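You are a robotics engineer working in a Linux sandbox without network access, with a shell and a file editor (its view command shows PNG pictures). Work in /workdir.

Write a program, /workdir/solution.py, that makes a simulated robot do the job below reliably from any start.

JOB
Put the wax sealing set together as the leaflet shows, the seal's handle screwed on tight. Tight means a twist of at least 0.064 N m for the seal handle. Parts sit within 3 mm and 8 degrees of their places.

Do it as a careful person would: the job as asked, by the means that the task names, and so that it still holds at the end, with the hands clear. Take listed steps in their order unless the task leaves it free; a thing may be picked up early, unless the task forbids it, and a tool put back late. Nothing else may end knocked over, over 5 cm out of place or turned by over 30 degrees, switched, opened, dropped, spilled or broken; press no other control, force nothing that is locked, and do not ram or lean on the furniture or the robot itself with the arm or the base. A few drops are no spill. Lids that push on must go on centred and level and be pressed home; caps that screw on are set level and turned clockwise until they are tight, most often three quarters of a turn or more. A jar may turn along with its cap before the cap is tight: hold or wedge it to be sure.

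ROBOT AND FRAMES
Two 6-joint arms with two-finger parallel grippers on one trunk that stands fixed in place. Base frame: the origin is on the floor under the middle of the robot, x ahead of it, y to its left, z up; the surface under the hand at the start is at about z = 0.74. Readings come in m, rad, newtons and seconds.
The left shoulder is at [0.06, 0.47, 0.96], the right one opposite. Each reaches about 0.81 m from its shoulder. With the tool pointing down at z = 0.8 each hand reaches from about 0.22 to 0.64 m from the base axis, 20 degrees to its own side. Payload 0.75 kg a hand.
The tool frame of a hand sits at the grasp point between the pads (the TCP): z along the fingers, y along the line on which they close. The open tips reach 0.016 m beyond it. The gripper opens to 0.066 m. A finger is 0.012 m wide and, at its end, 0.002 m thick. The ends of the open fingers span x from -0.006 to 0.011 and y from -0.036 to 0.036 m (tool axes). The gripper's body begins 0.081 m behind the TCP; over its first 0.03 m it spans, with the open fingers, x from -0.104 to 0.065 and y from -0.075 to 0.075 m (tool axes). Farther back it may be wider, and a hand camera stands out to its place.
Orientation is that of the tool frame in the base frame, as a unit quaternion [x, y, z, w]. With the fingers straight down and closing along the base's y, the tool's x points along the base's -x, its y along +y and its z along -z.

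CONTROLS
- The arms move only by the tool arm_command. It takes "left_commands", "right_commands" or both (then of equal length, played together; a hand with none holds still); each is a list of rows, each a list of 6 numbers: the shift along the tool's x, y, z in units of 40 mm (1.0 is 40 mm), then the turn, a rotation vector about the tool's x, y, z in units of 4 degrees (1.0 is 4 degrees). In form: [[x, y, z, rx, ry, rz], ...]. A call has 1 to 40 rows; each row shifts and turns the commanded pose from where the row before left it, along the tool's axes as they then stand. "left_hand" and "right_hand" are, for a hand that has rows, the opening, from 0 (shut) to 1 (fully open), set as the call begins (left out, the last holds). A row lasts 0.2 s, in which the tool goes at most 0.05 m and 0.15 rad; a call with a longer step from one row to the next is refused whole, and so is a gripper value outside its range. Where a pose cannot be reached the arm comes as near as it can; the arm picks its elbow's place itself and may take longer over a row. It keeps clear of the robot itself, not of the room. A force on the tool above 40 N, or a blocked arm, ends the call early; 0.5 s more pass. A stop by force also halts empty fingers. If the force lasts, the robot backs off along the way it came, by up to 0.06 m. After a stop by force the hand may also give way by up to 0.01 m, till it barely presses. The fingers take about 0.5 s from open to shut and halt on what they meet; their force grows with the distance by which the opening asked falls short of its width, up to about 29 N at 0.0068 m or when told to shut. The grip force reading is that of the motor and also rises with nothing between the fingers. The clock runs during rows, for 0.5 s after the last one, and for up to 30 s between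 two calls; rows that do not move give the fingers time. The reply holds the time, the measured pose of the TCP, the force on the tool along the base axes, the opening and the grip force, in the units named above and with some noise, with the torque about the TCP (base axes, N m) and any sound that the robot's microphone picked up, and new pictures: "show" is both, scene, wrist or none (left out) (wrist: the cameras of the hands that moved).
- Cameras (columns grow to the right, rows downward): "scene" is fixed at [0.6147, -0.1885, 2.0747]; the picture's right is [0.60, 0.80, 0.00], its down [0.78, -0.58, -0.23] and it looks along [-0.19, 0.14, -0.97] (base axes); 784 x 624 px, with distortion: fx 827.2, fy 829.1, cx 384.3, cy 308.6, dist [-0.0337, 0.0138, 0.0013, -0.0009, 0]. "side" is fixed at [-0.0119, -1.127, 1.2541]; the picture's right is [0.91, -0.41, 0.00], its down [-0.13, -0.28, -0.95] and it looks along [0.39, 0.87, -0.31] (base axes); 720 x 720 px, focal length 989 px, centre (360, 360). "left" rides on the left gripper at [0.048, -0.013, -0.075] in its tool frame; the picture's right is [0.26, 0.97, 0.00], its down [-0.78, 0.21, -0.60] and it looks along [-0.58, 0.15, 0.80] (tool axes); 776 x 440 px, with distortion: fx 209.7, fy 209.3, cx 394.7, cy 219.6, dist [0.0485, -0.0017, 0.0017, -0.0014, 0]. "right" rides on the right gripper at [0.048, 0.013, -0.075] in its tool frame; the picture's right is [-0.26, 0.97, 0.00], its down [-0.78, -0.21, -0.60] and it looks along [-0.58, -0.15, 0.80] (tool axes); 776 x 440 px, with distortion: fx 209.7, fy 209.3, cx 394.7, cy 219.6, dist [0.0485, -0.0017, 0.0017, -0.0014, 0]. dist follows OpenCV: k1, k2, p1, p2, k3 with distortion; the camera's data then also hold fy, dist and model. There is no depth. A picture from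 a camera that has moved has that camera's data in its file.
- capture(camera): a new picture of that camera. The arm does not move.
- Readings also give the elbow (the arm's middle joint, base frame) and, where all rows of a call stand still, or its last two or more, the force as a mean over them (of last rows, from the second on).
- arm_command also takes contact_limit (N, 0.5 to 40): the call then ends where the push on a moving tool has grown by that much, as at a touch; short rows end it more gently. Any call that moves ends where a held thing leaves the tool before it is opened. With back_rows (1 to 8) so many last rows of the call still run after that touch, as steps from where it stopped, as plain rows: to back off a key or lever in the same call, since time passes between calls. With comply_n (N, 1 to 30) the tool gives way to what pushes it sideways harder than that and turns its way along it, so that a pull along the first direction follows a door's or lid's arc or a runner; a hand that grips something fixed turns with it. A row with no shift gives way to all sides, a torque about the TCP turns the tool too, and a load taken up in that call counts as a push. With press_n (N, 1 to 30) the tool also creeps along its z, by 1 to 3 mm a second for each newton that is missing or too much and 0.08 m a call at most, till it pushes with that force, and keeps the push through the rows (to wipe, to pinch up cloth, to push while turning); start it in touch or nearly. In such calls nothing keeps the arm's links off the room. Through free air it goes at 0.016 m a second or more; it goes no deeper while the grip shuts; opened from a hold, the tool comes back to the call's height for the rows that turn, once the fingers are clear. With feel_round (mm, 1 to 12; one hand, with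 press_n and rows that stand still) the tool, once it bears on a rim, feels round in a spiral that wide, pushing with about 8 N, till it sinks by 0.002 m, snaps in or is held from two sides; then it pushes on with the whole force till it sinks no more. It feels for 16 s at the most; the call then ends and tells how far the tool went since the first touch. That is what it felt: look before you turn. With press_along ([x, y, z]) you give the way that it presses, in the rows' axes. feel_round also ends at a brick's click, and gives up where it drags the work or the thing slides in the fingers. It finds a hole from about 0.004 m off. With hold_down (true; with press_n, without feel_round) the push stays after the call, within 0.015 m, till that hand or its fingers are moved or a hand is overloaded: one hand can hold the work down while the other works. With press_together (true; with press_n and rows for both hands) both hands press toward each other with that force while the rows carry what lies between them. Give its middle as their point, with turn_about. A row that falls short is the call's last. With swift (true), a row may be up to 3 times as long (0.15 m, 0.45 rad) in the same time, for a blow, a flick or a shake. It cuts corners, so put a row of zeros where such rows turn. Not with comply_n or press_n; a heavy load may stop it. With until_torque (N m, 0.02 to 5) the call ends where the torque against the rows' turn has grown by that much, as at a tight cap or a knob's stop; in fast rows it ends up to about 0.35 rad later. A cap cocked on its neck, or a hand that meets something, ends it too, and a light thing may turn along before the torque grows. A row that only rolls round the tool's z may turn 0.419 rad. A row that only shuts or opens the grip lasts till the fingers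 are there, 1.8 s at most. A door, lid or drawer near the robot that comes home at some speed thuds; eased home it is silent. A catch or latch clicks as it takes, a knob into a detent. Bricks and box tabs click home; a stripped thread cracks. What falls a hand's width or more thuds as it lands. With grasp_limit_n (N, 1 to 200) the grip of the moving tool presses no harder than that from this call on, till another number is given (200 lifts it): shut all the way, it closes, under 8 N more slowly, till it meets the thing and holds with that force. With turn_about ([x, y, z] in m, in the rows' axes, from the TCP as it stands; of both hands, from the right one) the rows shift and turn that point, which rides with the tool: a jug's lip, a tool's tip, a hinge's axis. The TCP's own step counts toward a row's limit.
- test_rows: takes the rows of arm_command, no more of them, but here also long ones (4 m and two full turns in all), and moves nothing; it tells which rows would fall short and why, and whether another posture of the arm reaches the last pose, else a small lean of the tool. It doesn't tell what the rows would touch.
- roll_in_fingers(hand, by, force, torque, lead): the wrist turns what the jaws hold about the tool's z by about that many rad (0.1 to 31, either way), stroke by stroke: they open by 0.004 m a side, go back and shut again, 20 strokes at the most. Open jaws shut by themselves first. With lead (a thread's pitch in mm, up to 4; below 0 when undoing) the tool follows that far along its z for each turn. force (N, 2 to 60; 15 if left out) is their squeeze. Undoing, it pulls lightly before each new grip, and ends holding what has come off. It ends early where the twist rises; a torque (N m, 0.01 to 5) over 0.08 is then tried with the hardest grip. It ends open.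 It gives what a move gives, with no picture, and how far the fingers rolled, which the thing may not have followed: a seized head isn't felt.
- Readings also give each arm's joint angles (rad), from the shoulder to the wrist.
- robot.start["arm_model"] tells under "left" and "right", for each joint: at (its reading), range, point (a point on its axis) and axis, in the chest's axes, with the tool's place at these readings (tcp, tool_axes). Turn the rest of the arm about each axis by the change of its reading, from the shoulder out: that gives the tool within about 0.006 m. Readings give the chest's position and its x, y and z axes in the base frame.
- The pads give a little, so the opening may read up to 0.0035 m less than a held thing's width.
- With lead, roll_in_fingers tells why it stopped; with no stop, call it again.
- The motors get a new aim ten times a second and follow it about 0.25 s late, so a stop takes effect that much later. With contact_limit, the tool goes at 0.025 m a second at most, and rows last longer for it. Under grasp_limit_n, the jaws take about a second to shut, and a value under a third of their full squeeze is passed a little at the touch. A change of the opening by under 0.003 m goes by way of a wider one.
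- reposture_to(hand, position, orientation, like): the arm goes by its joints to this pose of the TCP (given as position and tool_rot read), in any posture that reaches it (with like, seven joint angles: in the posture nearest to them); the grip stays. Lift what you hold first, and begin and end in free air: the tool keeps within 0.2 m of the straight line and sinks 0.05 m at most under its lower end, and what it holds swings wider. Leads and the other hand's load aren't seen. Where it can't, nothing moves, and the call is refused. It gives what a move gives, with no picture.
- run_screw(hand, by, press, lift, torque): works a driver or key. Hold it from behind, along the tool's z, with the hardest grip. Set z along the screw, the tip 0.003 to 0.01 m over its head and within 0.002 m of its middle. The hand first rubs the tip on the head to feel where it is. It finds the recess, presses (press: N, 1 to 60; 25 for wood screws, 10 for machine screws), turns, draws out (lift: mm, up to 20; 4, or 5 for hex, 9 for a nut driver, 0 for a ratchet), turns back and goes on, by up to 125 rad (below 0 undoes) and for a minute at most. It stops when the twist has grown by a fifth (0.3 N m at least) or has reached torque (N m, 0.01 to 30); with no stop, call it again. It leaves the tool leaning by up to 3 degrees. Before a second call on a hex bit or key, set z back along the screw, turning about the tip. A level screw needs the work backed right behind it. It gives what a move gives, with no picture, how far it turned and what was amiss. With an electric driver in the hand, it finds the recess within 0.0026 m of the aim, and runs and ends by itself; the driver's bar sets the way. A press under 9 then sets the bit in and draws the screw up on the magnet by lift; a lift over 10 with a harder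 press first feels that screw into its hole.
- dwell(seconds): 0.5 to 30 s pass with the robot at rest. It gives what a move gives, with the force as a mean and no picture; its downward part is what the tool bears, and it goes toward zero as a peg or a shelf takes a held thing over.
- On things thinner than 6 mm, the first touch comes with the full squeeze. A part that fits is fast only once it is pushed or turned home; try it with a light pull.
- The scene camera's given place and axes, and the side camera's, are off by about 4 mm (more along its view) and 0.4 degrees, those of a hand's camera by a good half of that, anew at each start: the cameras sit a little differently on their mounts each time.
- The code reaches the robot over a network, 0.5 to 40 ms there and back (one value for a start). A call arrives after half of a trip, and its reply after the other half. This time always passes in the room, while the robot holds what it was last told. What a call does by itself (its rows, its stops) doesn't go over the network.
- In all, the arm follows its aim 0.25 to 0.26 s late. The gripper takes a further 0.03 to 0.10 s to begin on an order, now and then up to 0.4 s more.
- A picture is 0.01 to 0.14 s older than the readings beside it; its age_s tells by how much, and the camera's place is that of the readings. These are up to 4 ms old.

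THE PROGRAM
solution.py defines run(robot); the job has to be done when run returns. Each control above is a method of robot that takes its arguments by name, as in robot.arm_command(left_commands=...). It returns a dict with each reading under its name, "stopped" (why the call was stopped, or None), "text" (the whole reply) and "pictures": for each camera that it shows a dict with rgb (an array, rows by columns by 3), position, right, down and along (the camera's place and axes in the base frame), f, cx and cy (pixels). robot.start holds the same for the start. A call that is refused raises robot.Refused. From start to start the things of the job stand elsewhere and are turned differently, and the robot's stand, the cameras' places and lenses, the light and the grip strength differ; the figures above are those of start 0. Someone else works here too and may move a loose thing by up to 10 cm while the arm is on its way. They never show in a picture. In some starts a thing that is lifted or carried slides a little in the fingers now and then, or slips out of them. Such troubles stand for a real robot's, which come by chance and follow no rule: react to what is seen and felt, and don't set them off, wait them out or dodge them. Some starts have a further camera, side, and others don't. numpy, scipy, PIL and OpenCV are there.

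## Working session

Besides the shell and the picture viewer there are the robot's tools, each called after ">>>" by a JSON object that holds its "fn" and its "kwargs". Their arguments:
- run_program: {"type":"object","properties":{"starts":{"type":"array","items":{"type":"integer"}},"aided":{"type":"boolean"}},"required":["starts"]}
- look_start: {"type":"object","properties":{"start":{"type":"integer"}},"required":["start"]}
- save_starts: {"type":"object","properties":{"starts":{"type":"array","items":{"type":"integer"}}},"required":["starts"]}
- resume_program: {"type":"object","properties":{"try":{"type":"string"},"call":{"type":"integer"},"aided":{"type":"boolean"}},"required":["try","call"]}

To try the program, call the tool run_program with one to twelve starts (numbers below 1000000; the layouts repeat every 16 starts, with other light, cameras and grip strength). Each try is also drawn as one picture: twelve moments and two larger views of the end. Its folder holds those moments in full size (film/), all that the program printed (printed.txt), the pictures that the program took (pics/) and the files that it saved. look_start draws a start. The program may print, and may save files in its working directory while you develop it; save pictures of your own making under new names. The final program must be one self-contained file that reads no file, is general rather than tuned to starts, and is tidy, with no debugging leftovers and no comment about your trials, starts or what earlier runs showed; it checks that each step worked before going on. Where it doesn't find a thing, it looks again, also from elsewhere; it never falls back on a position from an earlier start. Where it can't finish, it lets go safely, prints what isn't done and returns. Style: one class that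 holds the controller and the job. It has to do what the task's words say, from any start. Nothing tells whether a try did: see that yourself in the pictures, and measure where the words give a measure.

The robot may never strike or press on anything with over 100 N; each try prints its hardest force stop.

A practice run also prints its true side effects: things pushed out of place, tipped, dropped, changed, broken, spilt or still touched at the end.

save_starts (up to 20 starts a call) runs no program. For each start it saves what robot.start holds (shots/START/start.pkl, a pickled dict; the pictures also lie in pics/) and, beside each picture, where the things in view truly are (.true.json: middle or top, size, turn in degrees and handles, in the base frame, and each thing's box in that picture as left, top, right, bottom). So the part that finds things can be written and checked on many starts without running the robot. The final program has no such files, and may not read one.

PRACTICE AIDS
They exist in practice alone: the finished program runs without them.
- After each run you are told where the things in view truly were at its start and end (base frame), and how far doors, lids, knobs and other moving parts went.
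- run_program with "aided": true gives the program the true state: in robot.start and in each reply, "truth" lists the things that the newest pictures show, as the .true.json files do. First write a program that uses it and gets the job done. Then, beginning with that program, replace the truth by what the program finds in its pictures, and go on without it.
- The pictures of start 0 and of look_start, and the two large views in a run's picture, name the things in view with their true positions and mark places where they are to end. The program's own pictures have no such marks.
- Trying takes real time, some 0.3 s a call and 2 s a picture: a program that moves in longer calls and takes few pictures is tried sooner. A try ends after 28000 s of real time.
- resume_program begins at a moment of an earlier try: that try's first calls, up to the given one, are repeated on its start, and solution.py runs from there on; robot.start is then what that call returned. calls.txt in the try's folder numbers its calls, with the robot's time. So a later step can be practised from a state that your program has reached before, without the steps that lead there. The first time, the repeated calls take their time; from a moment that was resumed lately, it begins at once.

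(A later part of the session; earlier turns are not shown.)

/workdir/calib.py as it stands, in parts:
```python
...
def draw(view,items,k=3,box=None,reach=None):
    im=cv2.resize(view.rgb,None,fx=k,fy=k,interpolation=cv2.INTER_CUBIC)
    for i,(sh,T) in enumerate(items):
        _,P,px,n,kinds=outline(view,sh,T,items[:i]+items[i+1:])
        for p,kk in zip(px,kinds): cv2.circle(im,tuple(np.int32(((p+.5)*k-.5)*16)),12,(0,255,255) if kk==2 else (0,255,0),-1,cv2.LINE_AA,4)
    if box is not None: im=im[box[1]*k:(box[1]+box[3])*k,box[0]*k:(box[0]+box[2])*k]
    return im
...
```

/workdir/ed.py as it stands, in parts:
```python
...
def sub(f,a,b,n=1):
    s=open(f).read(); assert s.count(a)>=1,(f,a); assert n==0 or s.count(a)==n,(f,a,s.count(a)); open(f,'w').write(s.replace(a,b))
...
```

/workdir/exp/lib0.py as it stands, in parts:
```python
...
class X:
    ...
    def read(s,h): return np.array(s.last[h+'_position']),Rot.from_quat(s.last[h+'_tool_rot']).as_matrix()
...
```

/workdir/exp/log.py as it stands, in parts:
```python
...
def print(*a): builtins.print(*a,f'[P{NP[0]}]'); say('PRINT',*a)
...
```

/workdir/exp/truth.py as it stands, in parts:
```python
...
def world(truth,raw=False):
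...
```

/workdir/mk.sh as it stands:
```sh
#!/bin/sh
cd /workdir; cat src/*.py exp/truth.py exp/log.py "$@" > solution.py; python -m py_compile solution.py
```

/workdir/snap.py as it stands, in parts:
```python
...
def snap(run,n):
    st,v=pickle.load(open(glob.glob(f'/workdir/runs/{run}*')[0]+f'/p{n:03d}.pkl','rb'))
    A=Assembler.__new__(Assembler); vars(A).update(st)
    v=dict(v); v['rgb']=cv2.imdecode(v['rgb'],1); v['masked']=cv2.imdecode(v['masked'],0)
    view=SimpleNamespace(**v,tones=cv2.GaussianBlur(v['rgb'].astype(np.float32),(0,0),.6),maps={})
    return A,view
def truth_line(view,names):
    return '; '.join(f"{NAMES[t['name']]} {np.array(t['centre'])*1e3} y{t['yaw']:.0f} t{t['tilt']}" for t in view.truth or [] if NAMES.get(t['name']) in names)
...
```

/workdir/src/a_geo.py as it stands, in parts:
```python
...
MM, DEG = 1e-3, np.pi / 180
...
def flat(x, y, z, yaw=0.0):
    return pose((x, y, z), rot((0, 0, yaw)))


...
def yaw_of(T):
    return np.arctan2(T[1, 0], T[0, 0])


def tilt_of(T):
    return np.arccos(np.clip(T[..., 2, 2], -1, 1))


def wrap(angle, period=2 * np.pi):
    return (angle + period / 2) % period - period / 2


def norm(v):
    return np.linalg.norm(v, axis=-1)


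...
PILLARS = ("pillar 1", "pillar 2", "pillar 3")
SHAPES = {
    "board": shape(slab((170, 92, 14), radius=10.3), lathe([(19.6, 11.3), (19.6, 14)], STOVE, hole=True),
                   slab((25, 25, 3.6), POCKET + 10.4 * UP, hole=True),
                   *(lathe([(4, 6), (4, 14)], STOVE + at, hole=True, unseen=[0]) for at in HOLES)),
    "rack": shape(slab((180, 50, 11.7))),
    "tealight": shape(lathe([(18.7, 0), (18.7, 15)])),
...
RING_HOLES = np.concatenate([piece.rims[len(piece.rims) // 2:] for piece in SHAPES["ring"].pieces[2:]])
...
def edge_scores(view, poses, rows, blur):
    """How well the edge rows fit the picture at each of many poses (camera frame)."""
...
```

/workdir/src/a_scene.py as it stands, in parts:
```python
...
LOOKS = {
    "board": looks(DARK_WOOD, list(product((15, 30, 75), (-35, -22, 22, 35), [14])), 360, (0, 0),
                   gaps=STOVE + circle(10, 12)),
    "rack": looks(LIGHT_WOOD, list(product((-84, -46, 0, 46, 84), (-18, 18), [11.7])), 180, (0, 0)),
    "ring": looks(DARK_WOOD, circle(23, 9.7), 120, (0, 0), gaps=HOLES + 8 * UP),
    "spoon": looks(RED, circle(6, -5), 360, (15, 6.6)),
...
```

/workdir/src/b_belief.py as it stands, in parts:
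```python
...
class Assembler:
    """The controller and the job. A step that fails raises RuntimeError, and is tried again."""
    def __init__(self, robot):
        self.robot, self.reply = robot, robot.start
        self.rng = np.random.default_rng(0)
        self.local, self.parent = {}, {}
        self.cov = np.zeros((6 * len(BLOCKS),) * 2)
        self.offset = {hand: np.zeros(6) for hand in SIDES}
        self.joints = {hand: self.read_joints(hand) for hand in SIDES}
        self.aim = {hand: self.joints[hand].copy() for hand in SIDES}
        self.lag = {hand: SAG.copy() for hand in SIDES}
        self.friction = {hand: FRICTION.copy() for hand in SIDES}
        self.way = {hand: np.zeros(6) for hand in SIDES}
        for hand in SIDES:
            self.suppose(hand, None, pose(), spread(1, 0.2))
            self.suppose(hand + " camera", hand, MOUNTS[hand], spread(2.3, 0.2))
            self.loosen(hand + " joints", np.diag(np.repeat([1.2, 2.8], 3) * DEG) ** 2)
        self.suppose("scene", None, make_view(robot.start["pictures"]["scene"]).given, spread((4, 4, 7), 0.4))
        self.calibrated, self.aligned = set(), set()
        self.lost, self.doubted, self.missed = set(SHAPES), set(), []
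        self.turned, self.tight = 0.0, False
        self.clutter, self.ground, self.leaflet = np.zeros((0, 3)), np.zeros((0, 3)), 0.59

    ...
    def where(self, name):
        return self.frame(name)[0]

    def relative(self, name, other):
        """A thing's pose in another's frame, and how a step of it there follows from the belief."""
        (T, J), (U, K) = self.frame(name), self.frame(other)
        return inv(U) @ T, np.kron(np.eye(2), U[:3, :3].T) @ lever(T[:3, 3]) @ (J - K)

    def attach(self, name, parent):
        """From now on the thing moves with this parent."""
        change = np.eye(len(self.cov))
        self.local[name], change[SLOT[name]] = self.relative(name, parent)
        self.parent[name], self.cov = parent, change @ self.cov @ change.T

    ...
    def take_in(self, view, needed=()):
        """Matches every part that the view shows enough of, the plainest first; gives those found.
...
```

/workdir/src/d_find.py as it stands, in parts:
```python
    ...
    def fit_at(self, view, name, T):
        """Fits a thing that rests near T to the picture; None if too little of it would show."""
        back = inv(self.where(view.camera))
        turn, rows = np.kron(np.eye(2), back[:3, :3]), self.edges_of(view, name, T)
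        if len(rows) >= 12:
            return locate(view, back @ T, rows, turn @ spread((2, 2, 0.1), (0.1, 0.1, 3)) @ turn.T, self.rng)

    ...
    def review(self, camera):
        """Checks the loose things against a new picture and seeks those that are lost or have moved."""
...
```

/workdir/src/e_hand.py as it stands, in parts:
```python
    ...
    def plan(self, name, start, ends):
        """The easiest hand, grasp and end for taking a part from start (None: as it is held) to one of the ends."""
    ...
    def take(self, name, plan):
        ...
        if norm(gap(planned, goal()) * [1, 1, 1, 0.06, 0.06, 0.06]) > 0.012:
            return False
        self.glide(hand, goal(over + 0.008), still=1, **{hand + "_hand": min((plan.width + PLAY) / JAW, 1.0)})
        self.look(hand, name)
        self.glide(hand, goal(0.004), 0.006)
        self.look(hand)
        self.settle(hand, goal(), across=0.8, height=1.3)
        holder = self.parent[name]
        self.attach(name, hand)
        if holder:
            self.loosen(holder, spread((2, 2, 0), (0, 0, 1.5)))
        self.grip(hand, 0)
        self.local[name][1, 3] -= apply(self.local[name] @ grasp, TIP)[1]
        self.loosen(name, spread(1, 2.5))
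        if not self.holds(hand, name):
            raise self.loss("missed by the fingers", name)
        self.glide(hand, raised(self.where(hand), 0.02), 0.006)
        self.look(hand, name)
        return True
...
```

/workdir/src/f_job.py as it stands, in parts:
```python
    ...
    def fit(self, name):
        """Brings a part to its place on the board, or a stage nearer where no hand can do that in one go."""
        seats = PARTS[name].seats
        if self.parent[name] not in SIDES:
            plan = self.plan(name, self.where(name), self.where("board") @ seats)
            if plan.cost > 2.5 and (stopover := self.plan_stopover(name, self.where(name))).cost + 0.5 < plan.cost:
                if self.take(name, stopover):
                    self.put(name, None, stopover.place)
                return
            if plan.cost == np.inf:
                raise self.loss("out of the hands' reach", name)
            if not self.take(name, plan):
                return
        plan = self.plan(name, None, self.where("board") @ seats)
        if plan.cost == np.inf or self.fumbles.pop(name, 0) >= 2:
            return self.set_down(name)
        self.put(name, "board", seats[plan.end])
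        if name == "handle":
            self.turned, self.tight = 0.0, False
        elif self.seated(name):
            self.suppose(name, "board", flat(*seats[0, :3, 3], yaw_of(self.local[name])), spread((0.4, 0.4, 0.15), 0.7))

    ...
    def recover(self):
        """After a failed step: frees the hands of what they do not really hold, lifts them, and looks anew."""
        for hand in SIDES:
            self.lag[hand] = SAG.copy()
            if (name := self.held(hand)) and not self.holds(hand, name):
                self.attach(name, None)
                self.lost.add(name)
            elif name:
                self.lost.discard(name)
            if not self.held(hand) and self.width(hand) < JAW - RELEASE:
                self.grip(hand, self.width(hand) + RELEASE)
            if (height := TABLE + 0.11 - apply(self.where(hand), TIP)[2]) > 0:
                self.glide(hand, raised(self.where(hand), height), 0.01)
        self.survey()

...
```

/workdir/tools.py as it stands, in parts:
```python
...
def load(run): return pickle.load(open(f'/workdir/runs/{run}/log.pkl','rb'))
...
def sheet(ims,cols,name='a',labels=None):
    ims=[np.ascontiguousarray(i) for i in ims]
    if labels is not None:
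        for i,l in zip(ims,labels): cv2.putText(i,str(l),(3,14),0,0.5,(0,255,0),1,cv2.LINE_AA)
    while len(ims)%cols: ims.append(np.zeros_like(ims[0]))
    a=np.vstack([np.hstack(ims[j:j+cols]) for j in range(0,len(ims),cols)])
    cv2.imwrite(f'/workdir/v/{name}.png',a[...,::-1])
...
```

```bash
cd /workdir; cat exp/truth.py exp/log.py brief.py t14.py snap.py ed.py; ls exp runs | head -80
```

```text
NAMES={'sealing set board':'board','tealight':'tealight','stove pillar':'pillar','stove ring':'ring','melting spoon':'spoon','square seal head':'head','seal handle':'handle','pillar rack':'rack'}
def world(truth,raw=False):
    W={}; k=0
    for t in truth:
        n=NAMES.get(t['name'])
        if not n: continue
        T=flat(*t['centre'][:2],t['foot_top_z'][0],np.radians(t['yaw']))
        if n=='spoon': T[2,3]=0.755; T=T@pose((-0.0395,0,0))@pose(axes=rot((0,6.5*DEG,0)))
        if n=='pillar': k+=1; n=f'pillar {k}'; T[2,3]=.7447
        W[n]=(flat(*t['centre'],np.radians(t['yaw'])),t['tilt']) if raw else T
    return W
def seed(A,truth,noise=0,rng=None):
    for n,T in world(truth).items():
        if noise: T=nudge(T,rng.normal(size=6)*[noise*MM,noise*MM,0,0,0,noise*DEG])
        A.suppose(n,None,T,spread((2.5,2.5,.4 if n=='spoon' or n in PILLARS else .05),(1,1,3) if n=='spoon' else (.5,.5,1) if n in PILLARS else (.02,.02,3)))


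# ---- development logging
import pickle,functools,time,copy,traceback,builtins
np.set_printoptions(precision=1,suppress=True,linewidth=200)
LOG=open('log.txt','w'); DEPTH=[0]; NP=[0]; CALLS=[0]; REC=[]; NOTES=[]; T0=time.time(); SIM=[0]
def say(*a): builtins.print(' '*DEPTH[0]+' '.join(map(str,a)),file=LOG,flush=True)
def print(*a): builtins.print(*a,f'[P{NP[0]}]'); say('PRINT',*a)
def mmdeg(g): return np.array(g)*([1e3]*3+[57.3]*3)
def short(a):
    if isinstance(a,np.ndarray) and a.shape==(4,4): return str(a[:3,3]*1e3)+f'/{np.degrees(yaw_of(a)):.0f}/{np.degrees(tilt_of(a)):.0f}'
    if isinstance(a,np.ndarray): return str(a*1e3) if a.size<7 else f'..{len(a)}'
    if isinstance(a,float): return f'{a:.4g}'
    if isinstance(a,dict): return ' '.join(f'{k}={short(v)}' for k,v in a.items())
    if isinstance(a,SimpleNamespace): return '..' if hasattr(a,'rgb') else short(vars(a))
    if isinstance(a,(list,tuple)): return '..' if len(a)>3 else ','.join(map(short,a))
    return str(a)
def traced(name):
    f=getattr(Assembler,name)
    def g(s,*a,**k):
        say(f'>{name}',*map(short,a),short(k),f'#{CALLS[0]} t{SIM[0]:.0f}/{time.time()-T0:.0f}'); DEPTH[0]+=1
        try: r=f(s,*a,**k)
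        finally: DEPTH[0]-=1
        if r is not None: say(f'<{name}',short(r))
        return r
    setattr(Assembler,name,g)
def overlay(A,view,k=2):
    im=cv2.resize(view.rgb,None,fx=k,fy=k,interpolation=cv2.INTER_CUBIC); back=inv(A.where(view.camera))
    for n in A.parts():
        for p in project(view,apply(back@A.where(n),A.edges_of(view,n)[::2,0])): cv2.circle(im,tuple(np.int32(((p+.5)*k-.5)*16)),12,(0,255,255),-1,cv2.LINE_AA,4)
    return im if view.camera=='scene' else im[::-1,::-1]
class Spy:
    def __init__(s,r): s.r=r; s.start=r.start; s.truth=None; s.Refused=r.Refused
    def __getattr__(s,n):
        def f(**k):
            rep=getattr(s.r,n)(**k); CALLS[0]+=1; SIM[0]=rep.get('time',SIM[0])
            if rep.get('truth'): s.truth=rep['truth']
            if rep.get('stopped'): say('STOPPED',rep['stopped'])
            for l in rep['text'].split('\n'):
                if l.strip() and not l.startswith(('time','left_','right_','chest','truth','left joints allow','right joints allow')) and n!='capture': say('TEXT',l[:300])
            return rep
        return f
_take_in=Assembler.take_in; _measure=Assembler.measure; _accept=Assembler.accept; _send=Assembler.send; _creep=Assembler.creep; _spot=Assembler.spot; _follow=Assembler.follow; _plan=Assembler.plan; _init=Assembler.__init__; _finish=Assembler.finish
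def tag(name): return name[:3]+(name[-1] if name[-1].isdigit() else "")
def measure(s,view,name,rows,extra=NO_DOUBT):
    r=_measure(s,view,name,rows,extra); NOTES.append((f'{tag(name)}/{len(rows)}:' if extra is NO_DOUBT else '+')+f'{r.share*100:.0f}'); return r
def accept(s,view,name,fit):
    d=gap(s.relative(name,view.camera)[0],fit.pose); _accept(s,view,name,fit)
    if norm(d[:3])>2.5*MM or fit.extra.any(): NOTES.append(f'({norm(d[:3])*1e3:.0f}mm{"W" if fit.extra.any() else ""})')
def state_of(s):
    state={k:copy.deepcopy(v) for k,v in vars(s).items() if k not in('robot','view','reply')}; state['reply']={k:v for k,v in s.reply.items() if k!='pictures'}; return state
def brief(T): return f'{T[:3,3]*1e3} ax{np.degrees(T[:2,2])} yaw{np.degrees(yaw_of(T)):.1f}'
def take_in(s,view,needed=()):
    NP[0]+=1
    pickle.dump((state_of(s),{**{k:(cv2.imencode('.png',v)[1] if k in('rgb','masked') else v) for k,v in vars(view).items() if k not in('tones','maps')},'needed':needed,'truth':s.robot.truth}),open(f'p{NP[0]:03d}.pkl','wb'))
    r=_take_in(s,view,needed)
    say(f'P{NP[0]} #{CALLS[0]}',' '.join(NOTES).replace(' +','+').replace(' (','(')); NOTES.clear()
    h=view.camera.split()[0]; n=s.held(h) if h in SIDES else None
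    if n: say('  held',n,brief(s.local[n]),'on board',brief(inv(s.where('board'))@s.where(n)),'w',s.width(h))
    for n in needed:
        if s.parent[n]=='board': say('  ',n,'on board',brief(s.local[n]),f'board {brief(s.where("board"))}' if n=='handle' else '')
    return r
def send(s,hand,aims,*a,**k):
    try: return _send(s,hand,aims,*a,**k)
    finally: REC.append((CALLS[0],hand,s.aim[hand].copy(),s.joints[hand].copy(),{k:v for k,v in s.reply.items() if k.startswith(hand)}))
def creep(s,hand,miss,point,*a,**k):
    p=apply(s.where(hand),point); r=_creep(s,hand,miss,point,*a,**k); R=s.reply
    say('c',miss[:3]*1e3,'went',(apply(s.where(hand),point)-p)*1e3,'F',np.array(R[hand+'_contact_force'])); return r
def follow(s,hand,path,still=0,push=0.,**k):
    _follow(s,hand,path,still,push,**k)
    if push:
        R=s.reply; T=forward(hand,s.joints[hand])[0]
        say('s',mmdeg(gap(T@pose(PAD),forward(hand,path[-1])[0]@pose(PAD))),'Fz',R[hand+'_contact_force'][2],'Tz %.0f'%(np.array(R[hand+'_ft_torque'])@T[:3,2]*1e3),'w',R[hand+'_grip_width'])
def spot(s,view,top,name):
    r=_spot(s,view,top,name); say('spot',name,r and (s.parent[name],brief(s.where(name)))); return r
def plan(s,name,start,ends):
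    r=_plan(s,name,start,ends)
    if DEPTH[0]<2: say('plan',name,short(r))
    return r
def init(s,robot): _init(s,Spy(robot))
def finish(s):
    _finish(s); pickle.dump(REC,open('log.pkl','wb')); pickle.dump(state_of(s),open('end.pkl','wb')); say('END',SIM[0],time.time()-T0)
Assembler.measure=measure; Assembler.accept=accept; Assembler.take_in=take_in; Assembler.send=send; Assembler.creep=creep; Assembler.spot=spot; Assembler.follow=follow; Assembler.plan=plan; Assembler.__init__=init; Assembler.finish=finish
for n in 'take put sink let_go grip settle screw plan_stopover plan_strokes survey fit stroke anchor recover align inspect set_down travel'.split(): traced(n)
_advance=Assembler.advance
def advance(s):
    if SIM[0]>CAP: s.finish(); raise SystemExit('time cap')
    if s.doubted: say('doubted',sorted(s.doubted))
    _advance(s)
Assembler.advance=advance
_run=run; CAP=1300
def run(robot):
    try: _run(robot)
    except SystemExit: print('CAP')
import sys,re,glob
for d in sys.argv[1:]:
  for f in sorted(glob.glob(f'runs/{d}*/log.txt')):
    out=[]
    for l in open(f):
        s=l.strip(); t=re.search(r' t(\d+)/',s)
        if s.startswith('>fit'): w=s.split(); out.append(f' {w[1][:3]}{w[2] if w[2].isdigit() else ""}@{t[1]}')
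        elif s.startswith('>take'): out.append(s.split('[')[0].split()[-1][0]+str(180-int(re.search(r'\]/-?\d+/(\d+)',s)[1])))
        elif s.startswith('>put') and 'None' in s: out.append('_T')
        elif s.startswith('>sink'): out.append('.')
        elif s.startswith('<settle False'): out.append('~')
        elif s.startswith('>screw'): out.append(f' screw@{t[1]}')
        elif s.startswith('<plan_strokes'): out.append(s[14]+str(180-int(s.split('/')[-1].split(',')[0]))+'x'+s.split('..')[-1]+':')
        elif s.startswith('<stroke'): out.append('F' if 'True' in s else '-')
        elif s.startswith('>inspect'): out.append(' I')
        elif s.startswith('doubted'): out.append(' ?'+','.join(x[:3] for x in eval(s[8:])) if len(s)<60 else '')
        elif s.startswith('>survey'): out.append(' S')
        elif s.startswith('PRINT Step'): out.append(' !'+s[19:][-24:]+'!')
        elif s.startswith('END'): out.append(' END '+s.split()[1].split('.')[0])
    print(f.split('/')[1].replace('start',''),''.join(out))
# offline planner test on the true layouts
from dev import *
from t12 import Fake,truth_of
for s in map(int,sys.argv[1:]):
    st=pickle.load(open(f'shots/{s}/start.pkl','rb')); A=Assembler(Fake(st)); tr=truth_of(s); seed(A,tr); A.lost=set(SHAPES)-set(A.local)
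    lf=[t for k in (s,s+16,s+32) if k<36 for t in truth_of(k) if t['name']=='sealing set leaflet']
    A.leaflet=lf[0]['centre'][0]-.105 if lf else max(.585,A.where('board')[0,3]+.06)
    A.ground=np.array([(x,y,TABLE) for x in np.arange(A.leaflet-.25,A.leaflet-.035,.015) for y in np.arange(-.3,.3,.015)])
    out=[]; t=time.time()
    for n in A.undone():
        if n not in A.local: out.append(n+'?'); continue
        seats=A.where('board')@PARTS[n].seats; p=A.plan(n,A.where(n),seats); txt=f'{n[:3]}:{p.cost:.1f}'
        if p.cost>2.5:
            v=A.plan_stopover(n,A.where(n)); txt+=f'>{v.cost:.1f}'
            if v.cost+.5<p.cost: A.suppose(n,None,v.place,spread(1,1)); p=A.plan(n,A.where(n),seats); txt+=v.hand[0].upper()
        if p.cost<np.inf: txt+=f'{p.hand[0]}{180-np.degrees(tilt_of(p.grasp)):.0f}'
        A.suppose(n,'board',PARTS[n].seats[getattr(p,'end',0)],spread(1,1)); out.append(txt)
    try: h,g,az=A.plan_strokes(); out.append(f'screw {h[0]}{180-np.degrees(tilt_of(g)):.0f} {5*len(az)-5}')
    except Exception as e: out.append(repr(e))
    print(s,f'{time.time()-t:.0f}s',*out,flush=True)
from dev import *
def snap(run,n):
    st,v=pickle.load(open(glob.glob(f'/workdir/runs/{run}*')[0]+f'/p{n:03d}.pkl','rb'))
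    A=Assembler.__new__(Assembler); vars(A).update(st)
    v=dict(v); v['rgb']=cv2.imdecode(v['rgb'],1); v['masked']=cv2.imdecode(v['masked'],0)
    view=SimpleNamespace(**v,tones=cv2.GaussianBlur(v['rgb'].astype(np.float32),(0,0),.6),maps={})
    return A,view
def truth_line(view,names):
    return '; '.join(f"{NAMES[t['name']]} {np.array(t['centre'])*1e3} y{t['yaw']:.0f} t{t['tilt']}" for t in view.truth or [] if NAMES.get(t['name']) in names)
if __name__=='__main__':
    run=sys.argv[1]; ims=[]; ns=[int(a) for a in sys.argv[2:] if a.isdigit()]; names=[a for a in sys.argv[2:] if not a.isdigit()]
    for n in ns:
        A,view=snap(run,n); A.take_in(view,view.needed); print(n,truth_line(view,names))
        im=draw(A,view,2,None,False); 
        im=im[100:800,300:1250] if view.camera!='scene' else cv2.resize(im,(950,700),interpolation=cv2.INTER_AREA)
        ims.append(cv2.resize(im,None,fx=.66,fy=.66,interpolation=cv2.INTER_AREA) if len(ns)>2 else im)
    sheet(ims,2,labels=ns)
G,S,B,C,D,H,J=['/workdir/src/'+x for x in('a_geo.py','a_scene.py','b_belief.py','c_move.py','d_find.py','e_hand.py','f_job.py')]
def sub(f,a,b,n=1):
    s=open(f).read(); assert s.count(a)>=1,(f,a); assert n==0 or s.count(a)==n,(f,a,s.count(a)); open(f,'w').write(s.replace(a,b))
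def between(f,a,b,new):
    s=open(f).read(); i=s.index(a); j=s.index(b,i) if b else len(s); open(f,'w').write(s[:i]+new+s[j:])
exp:
e1.py
e10.py
e11.py
e2.py
e3.py
e4.py
e5.py
e6.py
e7.py
e8.py
e9.py
e_jit.py
lib0.py
lib1.py
log.py
truth.py

runs:
002_start10
003_start0
004_start0
004_start10
004_start7
005_start1
005_start2
006_start1
006_start2
007_start2
008_start2
009_start1
010_start1
011_start1
012_start1
013_start1
014_start1
015_start1
016_start1
018_start1
018_start3
019_start0
019_start10
019_start11
019_start12
019_start13
019_start2
019_start4
019_start5
019_start6
019_start7
019_start8
019_start9
020_start2
```

```bash
cd /workdir; sed -n 290,358p src/a_geo.py; cat dev.py tools.py; cat t12.py
```

```text
PILLARS = ("pillar 1", "pillar 2", "pillar 3")
SHAPES = {
    "board": shape(slab((170, 92, 14), radius=10.3), lathe([(19.6, 11.3), (19.6, 14)], STOVE, hole=True),
                   slab((25, 25, 3.6), POCKET + 10.4 * UP, hole=True),
                   *(lathe([(4, 6), (4, 14)], STOVE + at, hole=True, unseen=[0]) for at in HOLES)),
    "rack": shape(slab((180, 50, 11.7))),
    "tealight": shape(lathe([(18.7, 0), (18.7, 15)])),
    **dict.fromkeys(PILLARS, shape(lathe([(2.9, 0), (3.9, 1.8), (3.9, 7)], unseen=[2]), lathe([(6, 7), (6, 49)]),
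                                   lathe([(3.9, 49), (3.9, 54.2), (2.9, 56)], unseen=[0]))),
    "ring": shape(lathe([(42, 0), (42, 9.7)]), lathe([(17, 0), (17, 9.7)], hole=True),
                  *(lathe([(4.4, 0), (4.4, 9.7)], at, hole=True) for at in HOLES)),
    "spoon": shape(lathe([(20.9, -1.8), (20.9, 0)]), lathe([(10, -14), (16, -1.8)], unseen=[1]),
                   lathe([(14.8, -1), (14.8, 0)], hole=True, unseen=[0]), slab((24.5, 5.7, 1.8), (32.9, 0, -1.8)),
                   lathe([(3.5, 0), (5.7, 7), (5.7, 55.3)], (44.9, 0, 0.3), rot((0, 88 * DEG, 0)))),
    "head": shape(slab((23.8, 23.8, 12)), lathe([(2, 12), (2, 20.6)], unseen=[0])),
    "handle": shape(lathe([(7, 0), (7, 13.3), (6.3, 23.5), (11.6, 41.2), (11.85, 56.7), (8.9, 63.8)], bands=[1])),
}


def grips(pinch, width, azimuths=range(0, 360, 15), aside=(0,), rolls=(0,), cost=0.0):
    """Ways to take a part (mm, degrees), each as the tool's pose on it, the part's width there and a cost.

    pinch: where the fingertips take it; azimuths, aside, rolls: how the hand may face, stand off and roll.
    """
    return [(pointing((pinch + off * heading((azimuth + 90) * DEG) + 2 * np.sin(2 * lean) * UP) * MM, azimuth * DEG, lean)
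             @ pose(TIP) @ pose(axes=rot((roll * DEG, 0, 0))) @ pose(-TIP), width * MM, cost)
            for off, azimuth, lean, roll in product(aside, azimuths, np.arange(0, 71, 5) * DEG, rolls)]


def part(seat, turns, entry, ways):
    """How a part is handled (mm, degrees).

    seat: its place on the board; turns: by how much it may be turned there; entry: how far over its seat
    it first meets the work; ways: its grips.
    """
    seats = [flat(*np.array(seat[:3], float) * MM, (seat[3] + turn) * DEG) for turn in range(0, 360, turns)]
    grasps, widths, costs = map(np.array, zip(*ways))
    return SimpleNamespace(seats=np.array(seats), turns=turns * DEG, entry=entry * MM,
                           grasps=grasps, widths=widths, costs=costs)


PARTS = {
    "tealight": part((-36, 0, 11.3, 0), 15, 2.7, grips((0, 0, 8), 37.5)),
    **{name: part((*(STOVE + at)[:2], 7, 0), 15, 7, grips((0, 0, 30), 12)) for name, at in zip(PILLARS, HOLES)},
    "ring": part((-36, 0, 56, 0), 120, 7, grips((0, 0, 4), 25, aside=(-29.5, 29.5))),
    "spoon": part((-36, 0, 67.5, -35), 360, 12, grips((62, 0, -2), 11.4, (0, 180), rolls=range(-30, 31, 10))),
    "head": part((54, 0, 10.4, 0), 90, 3.6, grips((0, 0, 7.5), 24, (0, 90, 180, 270)) + grips((0, 0, 14.5), 4, cost=0.8)),
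    "handle": part((54, 0, 27.3, 0), 15, 3.7, grips((0, 0, 43), 23.5)),
}
UNDER = {"ring": PILLARS, "handle": ("head",)}
RING_HOLES = np.concatenate([piece.rims[len(piece.rims) // 2:] for piece in SHAPES["ring"].pieces[2:]])
KNOB, PAD, HANDLE_HOME = np.array([0, 0, 49]) * MM, np.array([0, 0, 8]) * MM, 23.4 * MM


# ------------------------------------------------------------------ pictures

def make_view(picture):
    """A picture with its lens, the place given for it, and an empty mask of what hides the room."""
    u, _, v = np.linalg.svd(np.column_stack([picture["right"], picture["down"], picture["along"]]))
    rgb = np.asarray(picture["rgb"])
    return SimpleNamespace(
        rgb=rgb, size=np.array(rgb.shape[1::-1]), given=pose(picture["position"], u @ v),
        focal=np.array([picture["f"], picture.get("fy", picture["f"])]),
        centre=np.array([picture["cx"], picture["cy"]]), dist=np.array(picture.get("dist", np.zeros(5)), float),
        tones=cv2.GaussianBlur(rgb.astype(np.float32), (0, 0), 0.6), masked=np.zeros(rgb.shape[:2], np.uint8),
        maps={})


def project(view, points):
import glob,pickle,json,time,sys
exec(''.join(open(f).read() for f in sorted(glob.glob('/workdir/src/*.py'))))
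from tools import *
np.set_printoptions(precision=2,suppress=True,linewidth=170)
exec(open('/workdir/exp/truth.py').read())
def draw(A,view,k=2,box=None,mask=True):
    im=cv2.resize(view.rgb,None,fx=k,fy=k,interpolation=cv2.INTER_CUBIC); back=inv(A.where(view.camera))
    if mask:
        m=cv2.resize(view.masked,None,fx=k,fy=k,interpolation=cv2.INTER_NEAREST); im[(cv2.dilate(m,np.ones((3,3)))-m)>0]=(80,80,255)
    for n in A.parts():
        rows=A.edges_of(view,n)
        for p in project(view,apply(back@A.where(n),rows[:,0])): cv2.circle(im,tuple(np.int32(((p+.5)*k-.5)*16)),10,(0,255,255),-1,cv2.LINE_AA,4)
    if box is not None: im=im[int(box[1]*k):int((box[1]+box[3])*k),int(box[0]*k):int((box[0]+box[2])*k)]
    return im if view.camera=='scene' else im[::-1,::-1]
import pickle,cv2,numpy as np
def load(run): return pickle.load(open(f'/workdir/runs/{run}/log.pkl','rb'))
def pic(L,i):
    p=L[i]['pictures']; return p[list(p)[0]]
def sheet(ims,cols,name='a',labels=None):
    ims=[np.ascontiguousarray(i) for i in ims]
    if labels is not None:
        for i,l in zip(ims,labels): cv2.putText(i,str(l),(3,14),0,0.5,(0,255,0),1,cv2.LINE_AA)
    while len(ims)%cols: ims.append(np.zeros_like(ims[0]))
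    a=np.vstack([np.hstack(ims[j:j+cols]) for j in range(0,len(ims),cols)])
    cv2.imwrite(f'/workdir/v/{name}.png',a[...,::-1])
def zoom(im,x,y,w,h,k): return cv2.resize(im[y:y+h,x:x+w],None,fx=k,fy=k,interpolation=cv2.INTER_CUBIC)
from dev import *
class Fake:
    def __init__(s,st): s.start=st
    def capture(s,camera): return s.start
def truth_of(s): return json.load(open(f'shots/{s}/pics/000_scene.true.json'))['things']
def test(st,tr,tag):
    A=Assembler(Fake(st)); t=time.time(); A.review('scene'); lost=A.lost; W=world(tr); out=[]
    e0=(A.where('board')-W['board'])[:2,3] if 'board' in A.local else 0
    for n in LOOKS:
        if n[:4]=='pill':
            if n in lost: out.append(f'{n}:LOST')
            elif A.parent[n]!='rack' or min([norm(A.where(n)[:2,3]-W[m][:2,3]-e0) for m in PILLARS if m in W])>.005: out.append(f'{n}:WRONG')
            continue
        if n in lost: out.append(f'{n}:LOST'); continue
        if n not in W: out.append(f'{n}:?'); continue
        T=A.where(n); d=norm(T[:2,3]-W[n][:2,3]-e0)*1e3; p=LOOKS[n].period; y=np.degrees(wrap(yaw_of(T)-yaw_of(W[n]),p)) if p else 0
        if d>4 or abs(y)>5 or tilt_of(T)>.3: out.append(f'{n}:{d:.0f}mm,{y:.0f}deg,tilt{tilt_of(T):.1f}')
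    lf=[t for t in tr if t['name']=='sealing set leaflet']
    print(tag,f'{time.time()-t:.1f}s',np.round(e0*1e3),f'leaflet {A.leaflet:.3f}',lf and round(lf[0]['centre'][0]-.097,3),*out,flush=True)
    view=A.capture('scene'); top=overhead(view,A.where('scene')); im=top.rgb.copy(); back=inv(top.given)
    for n in A.parts():
        for p in project(top,apply(back@A.where(n),A.edges_of(view,n)[:,0])): cv2.circle(im,tuple(np.int32(np.rint(p))),0,(0,255,255),-1)
    for p in project(top,apply(back,A.clutter)): cv2.circle(im,tuple(np.int32(p)),0,(255,0,255),-1)
    for p in project(top,apply(back,A.ground)): cv2.circle(im,tuple(np.int32(p)),0,(0,160,0),-1)
    r=int((CORNER[0]-A.leaflet)/GRAIN); im[r,::2]=(255,0,0)
    return im[40:]
if __name__=='__main__':
    ss=[int(a) for a in sys.argv[1:]]
    ims=[test(pickle.load(open(f'shots/{s}/start.pkl','rb')),truth_of(s),s) for s in ss]
    sheet(ims[:8],2,labels=ss)
```

```bash
cd /workdir; export OMP_NUM_THREADS=1 OPENBLAS_NUM_THREADS=1
python - <<'E'
from ed import *
sub(B,"self.lost, self.doubted, self.missed = set(SHAPES), set(), []","self.lost, self.doubted, self.missed, self.fumbles = set(SHAPES), set(), [], 0")
sub(J,"if plan.cost == np.inf or self.fumbles.pop(name, 0) >= 2:","if plan.cost == np.inf or self.fumbles >= 2:")
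sub(J,"""            elif name:
                self.lost.discard(name)
""","""            elif name:
                self.lost.discard(name)
                self.fumbles += 1
""")
sub(H,"""        self.attach(name, hand)
        if holder:""","""        self.attach(name, hand)
        self.fumbles = 0
        if holder:""")
s=open('brief.py').read()
s=s.replace("""out.append(s.split('[')[0].split()[-1][0]+str(180-int(re.search(r'\\]/-?\\d+/(\\d+)',s)[1])))""","""out.append(re.search(r'hand=(.)',s)[1]+str(180-int(re.search(r'grasp=\\[[^\\]]*\\]/-?\\d+/(\\d+)',s)[1])))
        elif s.startswith('<take False'): out.append('*')""")
open('brief.py','w').write(s)
E
grep -n "opening\|\.width\b" src/*.py | grep -v "self.width" ; ./mk.sh; (python t14.py 0 1 2 3 4 5 6 7 & python t14.py 8 9 10 11 12 13 14 15; wait)
```

```text
src/a_geo.py:272:    """Points of one finger, given from its inner face, on both fingers at this opening."""
src/c_move.py:137:        opening = {} if width is None else {hand + "_hand": min(width / JAW, 1.0)}
src/c_move.py:139:        self.follow(hand, path[0] + ease[:, None] * (path[-1] - path[0]), 1, **opening)
src/e_hand.py:74:        self.glide(hand, goal(over + 0.008), still=1, **{hand + "_hand": min((plan.width + PLAY) / JAW, 1.0)})
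0 1s tea:0.2l15 pil:0.5l15 pil:0.4l20 pil:0.1l10 rin:1.2r25 spo:0.6r15 hea:1.2r15 han:0.3r15 screw r30 120
1 1s tea:0.5l20 pil:1.0l25 pil:0.2l15 pil:0.6l20 rin:0.7r20 spo:0.4r10 hea:0.5r15 han:0.1r10 screw r20 140
8 3s tea:1.6l35 pil:0.2r15 pil:0.2r10 pil:0.0r0 rin:0.1r5 spo:0.1r0 hea:1.8r30 han:3.1>0.5Lr20 screw r0 180
2 1s tea:0.4l20 pil:1.0l25 pil:0.2r15 pil:0.2l15 rin:0.5r20 spo:0.3r5 hea:0.5r15 han:2.0l40 screw r15 150
3 1s tea:0.2l15 pil:0.4l15 pil:0.1l5 pil:0.2l15 rin:0.5r20 spo:0.3r5 hea:0.3r0 han:1.3l30 screw r5 170
4 1s tea:1.2l25 pil:1.6l35 pil:0.5l20 pil:0.4r20 rin:0.7r20 spo:0.4r5 hea:0.4r15 han:0.2r15 screw r15 140
5 1s tea:0.7l25 pil:0.7l20 pil:0.5r20 pil:0.1l10 rin:0.4r15 spo:0.2r5 hea:0.4r15 han:1.5l35 screw r0 180
9 7s tea:0.3l15 pil:0.7l20 pil:0.2l15 pil:0.1l10 rin:2.9>3.0r45 spo:inf>1.0Rl11 hea:inf>0.2Rl5 han:0.3l15 screw l0 180
10 1s tea:0.8l25 pil:0.7r25 pil:0.6r25 pil:0.6l20 rin:0.3r15 spo:1.3r31 hea:0.4l10 han:0.2l15 screw l20 150
6 6s tea:inf>0.3Lr10 pil:0.2r15 pil:0.0r5 pil:0.1r10 rin:0.1r5 spo:0.1r0 hea:2.9>0.5Lr15 han:1.0r25 screw r0 180
7 1s tea:0.3l15 pil:0.7l20 pil:0.1l10 pil:0.4l20 rin:1.3r30 spo:0.8r15 hea:0.7r20 han:1.6l30 screw r25 120
11 3s tea:1.2l30 pil:0.8r25 pil:0.5r20 pil:0.9l25 rin:0.2r15 spo:1.3r31 hea:2.7>0.5Rl15 han:0.2l15 screw l30 130
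12 3s tea:0.3l15 pil:0.7l20 pil:0.1l10 pil:0.2l15 rin:4.5>1.6Rl35 spo:1.8r31 hea:2.2l20 han:0.9l25 screw l40 90
13 3s tea:0.8l25 pil:1.4l30 pil:0.4l20 pil:0.9l25 rin:3.5>2.9Rr45 spo:1.6r30 hea:2.0r30 han:2.3l40 screw r40 80
14 1s tea:0.8l25 pil:1.6l35 pil:0.4l20 pil:1.0l25 rin:1.9r35 spo:1.0r20 hea:1.5r20 han:2.5l45 screw r35 100
15 4s tea:0.7l25 pil:0.6r25 pil:0.1r10 pil:0.4l15 rin:0.3r15 spo:0.2r0 hea:inf>1.3Lr0 han:0.0r5 screw r0 180
```

```bash
cd /workdir; export OMP_NUM_THREADS=1 OPENBLAS_NUM_THREADS=1
cat > t18.py <<'E'
# scene finder on the first scene picture of logged runs
from snap import *
for f in sorted(x for a in sys.argv[1:] for x in glob.glob(f'runs/{a}*/p001.pkl')):
    run=f.split('/')[1]
    st,v=pickle.load(open(f,'rb'))
    A=Assembler.__new__(Assembler); vars(A).update(st); A.fumbles=0
    v=dict(v); v['rgb']=cv2.imdecode(v['rgb'],1); v['masked']=cv2.imdecode(v['masked'],0)
    view=SimpleNamespace(**v,tones=cv2.GaussianBlur(v['rgb'].astype(np.float32),(0,0),.6),maps={})
    A.capture=lambda c:view; A.review('scene'); out=[]
    if not view.truth: print(run,'no truth',A.lost); continue
    W=world(view.truth); e0=(A.where('board')-W['board'])[:2,3] if 'board' in A.local and 'board' in W else 0
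    for n in LOOKS:
        if n in A.lost: out.append(f'{n}:LOST'); continue
        if n[:4]=='pill':
            if A.parent[n]!='rack' or min([norm(A.where(n)[:2,3]-W[m][:2,3]-e0) for m in PILLARS if m in W])>.005: out.append(f'{n}:WRONG')
            continue
        if n not in W: out.append(f'{n}:?'); continue
        T=A.where(n); d=norm(T[:2,3]-W[n][:2,3]-e0)*1e3; p=LOOKS[n].period; y=np.degrees(wrap(yaw_of(T)-yaw_of(W[n]),p)) if p else 0
        if d>4 or abs(y)>5 or tilt_of(T)>.3: out.append(f'{n}:{d:.0f}mm,{y:.0f}deg,tilt{tilt_of(T):.1f}')
    print(run,f'{A.leaflet:.3f}',*out,flush=True)
E
(python t18.py 019 018 > /tmp/a.txt 2>&1 & python t12.py $(seq 0 35) > /tmp/b.txt 2>&1; wait); cat /tmp/a.txt /tmp/b.txt
```

```text
018_start1 0.575 rack:?
018_start3 0.590 rack:?
019_start0 0.595 rack:? head:LOST
019_start10 0.586 rack:?
019_start11 0.592 rack:?
019_start12 0.638 rack:?
019_start13 0.643 rack:?
019_start2 0.602 rack:?
019_start4 0.590 rack:?
019_start5 0.590 rack:?
019_start6 0.593 rack:?
019_start7 0.582 rack:?
019_start8 0.585 rack:?
019_start9 0.635 rack:?
0 13.4s [-3. -3.] leaflet 0.595 [] spoon:2mm,8deg,tilt0.1
1 13.2s [3. 7.] leaflet 0.575 0.598 ring:LOST tealight:LOST
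2 12.1s 0.0 leaflet 0.590 [] board:LOST rack:10mm,-0deg,tilt0.0 ring:14mm,0deg,tilt0.0 spoon:LOST tealight:12mm,0deg,tilt0.0 handle:12mm,0deg,tilt0.0 head:LOST pillar 1:WRONG pillar 2:WRONG pillar 3:WRONG
3 13.0s [-2. -5.] leaflet 0.590 [] ring:LOST spoon:1mm,-5deg,tilt0.1 tealight:LOST head:LOST
4 12.8s [ 1. -5.] leaflet 0.590 [] handle:202mm,0deg,tilt0.0
5 13.1s [-0.  1.] leaflet 0.584 [] ring:LOST spoon:LOST
6 13.3s [-0.  1.] leaflet 0.593 [] head:LOST
7 13.1s [-4. -1.] leaflet 0.583 0.588 handle:439mm,0deg,tilt0.0
8 13.6s [-0.  4.] leaflet 0.585 [] ring:LOST
9 13.4s [-5.  0.] leaflet 0.636 []
10 12.3s [ 3. -5.] leaflet 0.588 [] tealight:LOST head:LOST
11 11.1s [-3.  2.] leaflet 0.590 0.6 ring:LOST head:LOST
12 12.2s [-1.  1.] leaflet 0.640 0.648 ring:LOST spoon:LOST
13 13.7s [-2. -4.] leaflet 0.643 [] ring:LOST spoon:LOST handle:LOST head:LOST
14 13.0s [ 8. -2.] leaflet 0.651 [] handle:342mm,0deg,tilt0.0
15 13.9s [ 3. -0.] leaflet 0.599 []
16 15.9s [-5. -5.] leaflet 0.587 0.602 ring:LOST tealight:LOST
17 15.6s [-0. -0.] leaflet 0.594 0.598 spoon:LOST handle:LOST
18 14.7s [-5.  7.] leaflet 0.580 0.598 board:0mm,-180deg,tilt0.0 ring:LOST handle:LOST head:LOST
19 17.0s [4. 4.] leaflet 0.599 [] spoon:3mm,15deg,tilt0.1 tealight:LOST handle:397mm,0deg,tilt0.0
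20 18.1s [-1.  8.] leaflet 0.589 0.599
21 16.4s [-2.  0.] leaflet 0.587 0.598 ring:LOST spoon:LOST
22 17.2s [1. 5.] leaflet 0.594 0.598 head:LOST
23 15.1s [4. 7.] leaflet 0.591 [] head:LOST
24 17.9s [ 0. -2.] leaflet 0.590 0.593 spoon:2mm,10deg,tilt0.1
25 23.8s [4. 1.] leaflet 0.646 [] rack:529mm,2deg,tilt0.0 handle:79mm,0deg,tilt0.0 pillar 1:LOST pillar 2:LOST pillar 3:LOST
26 18.3s [-2. -8.] leaflet 0.587 0.591 spoon:LOST head:193mm,25deg,tilt0.0 pillar 3:LOST
27 18.8s [-4.  3.] leaflet 0.594 0.6 spoon:LOST
28 13.0s [ 8. -0.] leaflet 0.650 [] spoon:LOST
29 14.7s [-1. -1.] leaflet 0.644 [] ring:LOST spoon:LOST
30 17.0s [-6.  3.] leaflet 0.639 0.648 spoon:1mm,-12deg,tilt0.1
31 18.5s [-11.  -3.] leaflet 0.586 0.599 handle:87mm,0deg,tilt0.0
32 19.9s [-2.  7.] leaflet 0.595 0.602 ring:6mm,8deg,tilt0.0 pillar 3:LOST
33 17.5s [0. 2.] leaflet 0.591 0.598 ring:LOST spoon:LOST head:LOST
34 17.1s [10. -4.] leaflet 0.604 [] ring:LOST spoon:LOST head:LOST
35 16.7s [-1. -7.] leaflet 0.590 [] spoon:6mm,8deg,tilt0.1
```

```bash
cd /workdir; export OMP_NUM_THREADS=1 OPENBLAS_NUM_THREADS=1
head -30 runs/019_start0/log.txt | cut -c1-200
cat > t19.py <<'E'
from snap import *
run,n,name=sys.argv[1],int(sys.argv[2]),' '.join(sys.argv[3:])
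A,view=snap(run,n); A.fumbles=0; A.capture=lambda c:view
_rate=Assembler.rate; R=[]
def rate(s,view,top,nm,T):
    r=_rate(s,view,top,nm,T)
    if nm==name:
        f=s.fit_at(view,nm,T); R.append((r,f.share if f else 0,T[:3,3]*1e3,tilt_of(T)))
    return r
Assembler.rate=rate
A.review(view.camera.split()[0])
for r in sorted(R,key=lambda r:-r[0]-r[1]/100)[:8]: print('%.2f %.2f'%r[:2],*r[2:])
print(truth_line(view,[name.split()[0]]), A.lost)
sheet([draw(A,view,2,None,False)],1)
E
python t19.py 019_start0 1 head
```

```text
>survey  #0 t0/0
 >travel left [262.8 460.1 986.5]/-178/180  #0 t0/0
 >travel right [ 262.8 -460.1  986.5]/178/180  #1 t7/6
 P1 #3 
 spot board (None, '[511.7   2.4 740. ] ax[0. 0.] yaw-78.2')
 spot rack (None, '[386.1  66.9 740. ] ax[-0.  0.] yaw101.6')
 spot ring (None, '[ 510.5 -256.6  740. ] ax[-0.  0.] yaw19.7')
 spot spoon (None, '[342.7 -71.7 755. ] ax[ 0.3 -6.6] yaw-87.7')
 spot tealight (None, '[505.3  36.3 754. ] ax[0. 0.] yaw-0.0')
 spot handle (None, '[ 508.9 -137.   740. ] ax[ 0. -0.] yaw-0.0')
 spot head (None, '[ 454.4 -147.   740. ] ax[-0.  0.] yaw14.7')
 spot pillar 1 ('rack', '[372.3 134.3 744.7] ax[-0.  0.] yaw101.6')
 spot pillar 2 ('rack', '[381.6  89.3 744.7] ax[-0.  0.] yaw101.6')
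 spot pillar 3 (None, '[476.4 420.5 746. ] ax[57.3  0.2] yaw-128.1')
>align left  #3 t12/56
 >travel left [500.6  14.2 887.4]/134/165 0.066  #3 t12/56
 P2 #6 lef/80:98(3mm) boa/329:99(11mm) tea/89:73 hea/61:85
 >travel left [398.7  53.2 858. ]/129/175 0.066  #6 t43/84
 P3 #8 boa/253:99 rac/176:98 rin/94:99 pil2/80:91 han/54:98 pil1/50:96 tea/41:78(12mm) hea/41:100 spo/41:90
>align right  #8 t47/92
 >travel left [262.8 460.1 986.5]/-178/180  #8 t47/92
 >travel right [498.2 -19.9 885.5]/-134/160 0.066  #10 t57/102
 P4 #13 rig/80:100(5mm) boa/410:98(8mm) rac/62:100 tea/61:97(5mm) han/34:97 pil1/47:100 pil2/49:92
 >travel right [390.7  58.1 858.4]/-122/165 0.066  #13 t68/116
 P5 #15 boa/312:99 rac/277:94 pil2/80:94 tea/38:87 pil1/36:100 pil3/36:36
>fit tealight  #15 t71/122
 plan tealight cost=inf
 >plan_stopover tealight [511.   36.  739.1]/16/2  #15 t71/123
 <plan_stopover cost=inf
PRINT Step failed: no hand can take the tealight
0.36 0.76 [ 454.45 -148.86  740.  ] 0.0
0.15 0.47 [ 386.07 -447.65  740.  ] 0.0
0.08 0.69 [503.51 328.31 740.  ] 0.0
0.04 0.54 [ 310.26 -444.68  740.  ] 0.0
0.03 0.59 [ 458.91 -447.65  740.  ] 0.0
0.01 0.79 [523.81 -52.21 754.  ] 0.0
0.01 0.66 [287.96  56.28 740.  ] 0.0
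0.00 0.79 [347.42 -71.56 740.  ] 0.0
head [ 457. -146.  750.] y-77 t0 set()
```

```bash
cd /workdir; export OMP_NUM_THREADS=1 OPENBLAS_NUM_THREADS=1
cat > t20.py <<'E'
# ring sweep on all logged pictures in which the ring is needed
from snap import *
for run in sys.argv[1:]:
  out=[]
  for f in sorted(glob.glob(f'runs/{run}/p*.pkl')):
    st,v=pickle.load(open(f,'rb'))
    if 'ring' not in v['needed']: continue
    n=int(f[-7:-4]); A,view=snap(run,n); R=[]
    def tr(view):
        T, turns = A.relative("ring", view.camera)[0], np.arange(-60, 60) * DEG
        sc = edge_scores(view, np.array([T @ flat(0, 0, 0, turn) for turn in turns]), RING_HOLES, 1)
        here=sc[np.abs(turns) < 2.5 * DEG].max()
        R.append(f'{here:.2f}'+(f'>{sc.max():.2f}@{np.degrees(turns[sc.argmax()]):.0f}' if sc.max()>1.15*here+.01 else ''))
    A.turn_ring=tr; A.take_in(view,view.needed)
    out.append(f'{n}{(A.parent["ring"] or "t")[0]}:'+(R[0] if R else '-'))
  print(run,*out,flush=True)
E
(python t20.py 019_start9 019_start2 019_start4 019_start6 019_start8 > /tmp/a.txt 2>&1 & python t20.py 019_start10 019_start11 019_start12 019_start13 018_start1 018_start3 > /tmp/b.txt 2>&1; wait); cat /tmp/a.txt /tmp/b.txt; python - <<'E'
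from snap import *
for n in (6,):
    A,view=snap('019_start5',n); print(view.needed, A.take_in(view,view.needed))
E
grep -n "^ *P[0-9]* \|PRINT" runs/019_start5/log.txt | head -14 | cut -c1-200
```

```text
019_start9 45t:- 47t:0.93 48t:0.61 50r:0.78 52t:0.92 53t:0.60 55r:0.14>0.52@9 56r:0.21>0.56@11 57r:0.22>0.57@11 58r:0.20>0.58@11 59r:0.19>0.58@11 60r:0.20>0.58@11 61r:0.21>0.59@11 62r:0.22>0.58@12 63r:0.23>0.58@12 64r:0.23>0.58@12 65r:0.23>0.58@13 66r:0.23>0.59@14 67r:0.22>0.59@14 68r:0.23>0.58@14 69r:0.22>0.58@14 70r:0.22>0.59@14 71r:0.22>0.58@14 72r:0.22>0.59@14 73r:0.60 75r:0.60 77r:0.18>0.59@13 78r:0.19>0.57@13 79r:0.19>0.57@13 80r:0.19>0.57@14 81t:0.17>0.60@15 82t:0.98 83t:0.62 85r:0.08>0.59@9 86r:0.11>0.60@11 87r:0.10>0.60@11 88r:0.10>0.59@11 89r:0.09>0.60@10 90t:0.06>0.58@10 91t:0.96 92t:0.58 94r:0.18>0.55@13 95r:0.19>0.55@13 96r:0.18>0.55@13 97r:0.19>0.58@13 98r:0.16>0.56@13 100r:0.60 101r:0.60 102r:0.13>0.52@11 103r:0.12>0.52@11 104r:0.13>0.50@11 105t:0.13>0.47@14
019_start2 42t:0.85 43t:0.85 45r:0.71 46r:0.67 47r:0.68 48r:0.68 49r:0.61 50b:0.69 116b:0.64
019_start4 51t:0.66 52t:0.58 54r:0.53 55r:0.52 56r:0.53 57r:0.54 58r:0.51 59b:0.48 101b:0.64
019_start6 51t:0.56 52t:0.48 54r:0.52 55r:0.45 56r:0.47 57r:0.47 58r:0.49 59b:0.50 108b:0.63
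019_start8 44t:0.77 45t:0.82 47r:0.77 48r:0.73 49r:0.72 50r:0.78 51r:0.77 52b:0.74 102b:0.65
019_start10 42t:0.80 43t:0.78 45r:0.55 46r:0.52 47r:0.51 48r:0.51 49r:0.52 50b:0.63 94b:0.50
019_start11 42t:0.84 43t:0.56 45r:0.55 46r:0.46 47r:0.47 48r:0.49 49r:0.46 50b:0.49 102b:0.49
019_start12 48t:0.65 49t:0.51 51r:0.48 52r:0.43 53r:0.45 54r:0.46 55r:0.47 56t:0.47 57t:- 59t:0.73 60t:0.47 62r:0.43 63r:0.40 64r:0.42 65r:0.42 66r:0.41 67t:0.46 68t:0.81 69t:0.56 71l:0.51 72l:0.59 73l:0.59 74l:0.60 75l:0.60 76b:0.58 145b:0.54
019_start13 42t:0.76 43t:0.80 45r:0.53 46r:0.41 47r:0.49 48r:0.49 49r:0.51 50t:0.68 51t:0.78 52t:0.68 54r:0.55 55r:0.64 56r:0.64 57r:0.64 58r:0.63 59b:0.70
Traceback (most recent call last):
  File "/workdir/t20.py", line 14, in <module>
    A.turn_ring=tr; A.take_in(view,view.needed)
                    ~~~~~~~~~^^^^^^^^^^^^^^^^^^
  File "<string>", line 774, in take_in
AttributeError: 'Assembler' object has no attribute 'doubted'
{'tealight'} ['tealight']
4: P1 #3 
17: P2 #6 lef/80:86 boa/344:99(8mm) spo/72:78 rin/118:97 han/84:95
19: P3 #8 boa/312:97 rac/187:94 pil2/83:95 pil1/81:78 pil3/80:91 tea/51:82 rin/36:97 hea/36:69
23: P4 #12 rig/80:96(3mm) boa/339:96(20mm) rac/139:96 han/77:96 pil3/56:86 pil1/50:84
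25: P5 #14 rac/236:97 boa/189:89 pil1/81:93 pil2/80:91 pil3/79:94 tea/50:94
31:  P6 #19 tea/185:55+57+57+50
32:PRINT Step failed: not where it should be: tealight
36:  P7 #22 boa/226:98 spo/127:97 rac/122:92 rin/97:97 han/55:98 tea/43:93 pil2/43:93 pil3/42:90 pil1/41:95 hea/41:95
42:  P8 #25 tea/185:50+49+57+60
43:PRINT Step failed: not where it should be: tealight
47:  P9 #28 boa/225:97 spo/127:97 rac/122:93 rin/97:97 han/55:100 tea/43:91 pil2/43:93 pil3/42:90 pil1/41:95 hea/41:93
51:  P10 #31 boa/225:98 spo/127:98 rac/122:93 rin/97:97 han/55:100 tea/43:91 pil2/43:93 pil3/42:90 pil1/41:95 hea/41:93
55:  P11 #36 boa/212:99 spo/117:92 han/80:94 rac/58:100 tea/48:83
58:  P12 #38 rac/108:100 spo/95:72 pil1/56:95 pil3/56:93 pil2/55:91 tea/45:89 boa/42:100 han/29:90
```

```bash
cd /workdir; ./mk.sh; mkdir -p old/src_021; cp src/*.py old/src_021/
```

```text
(no output)
```

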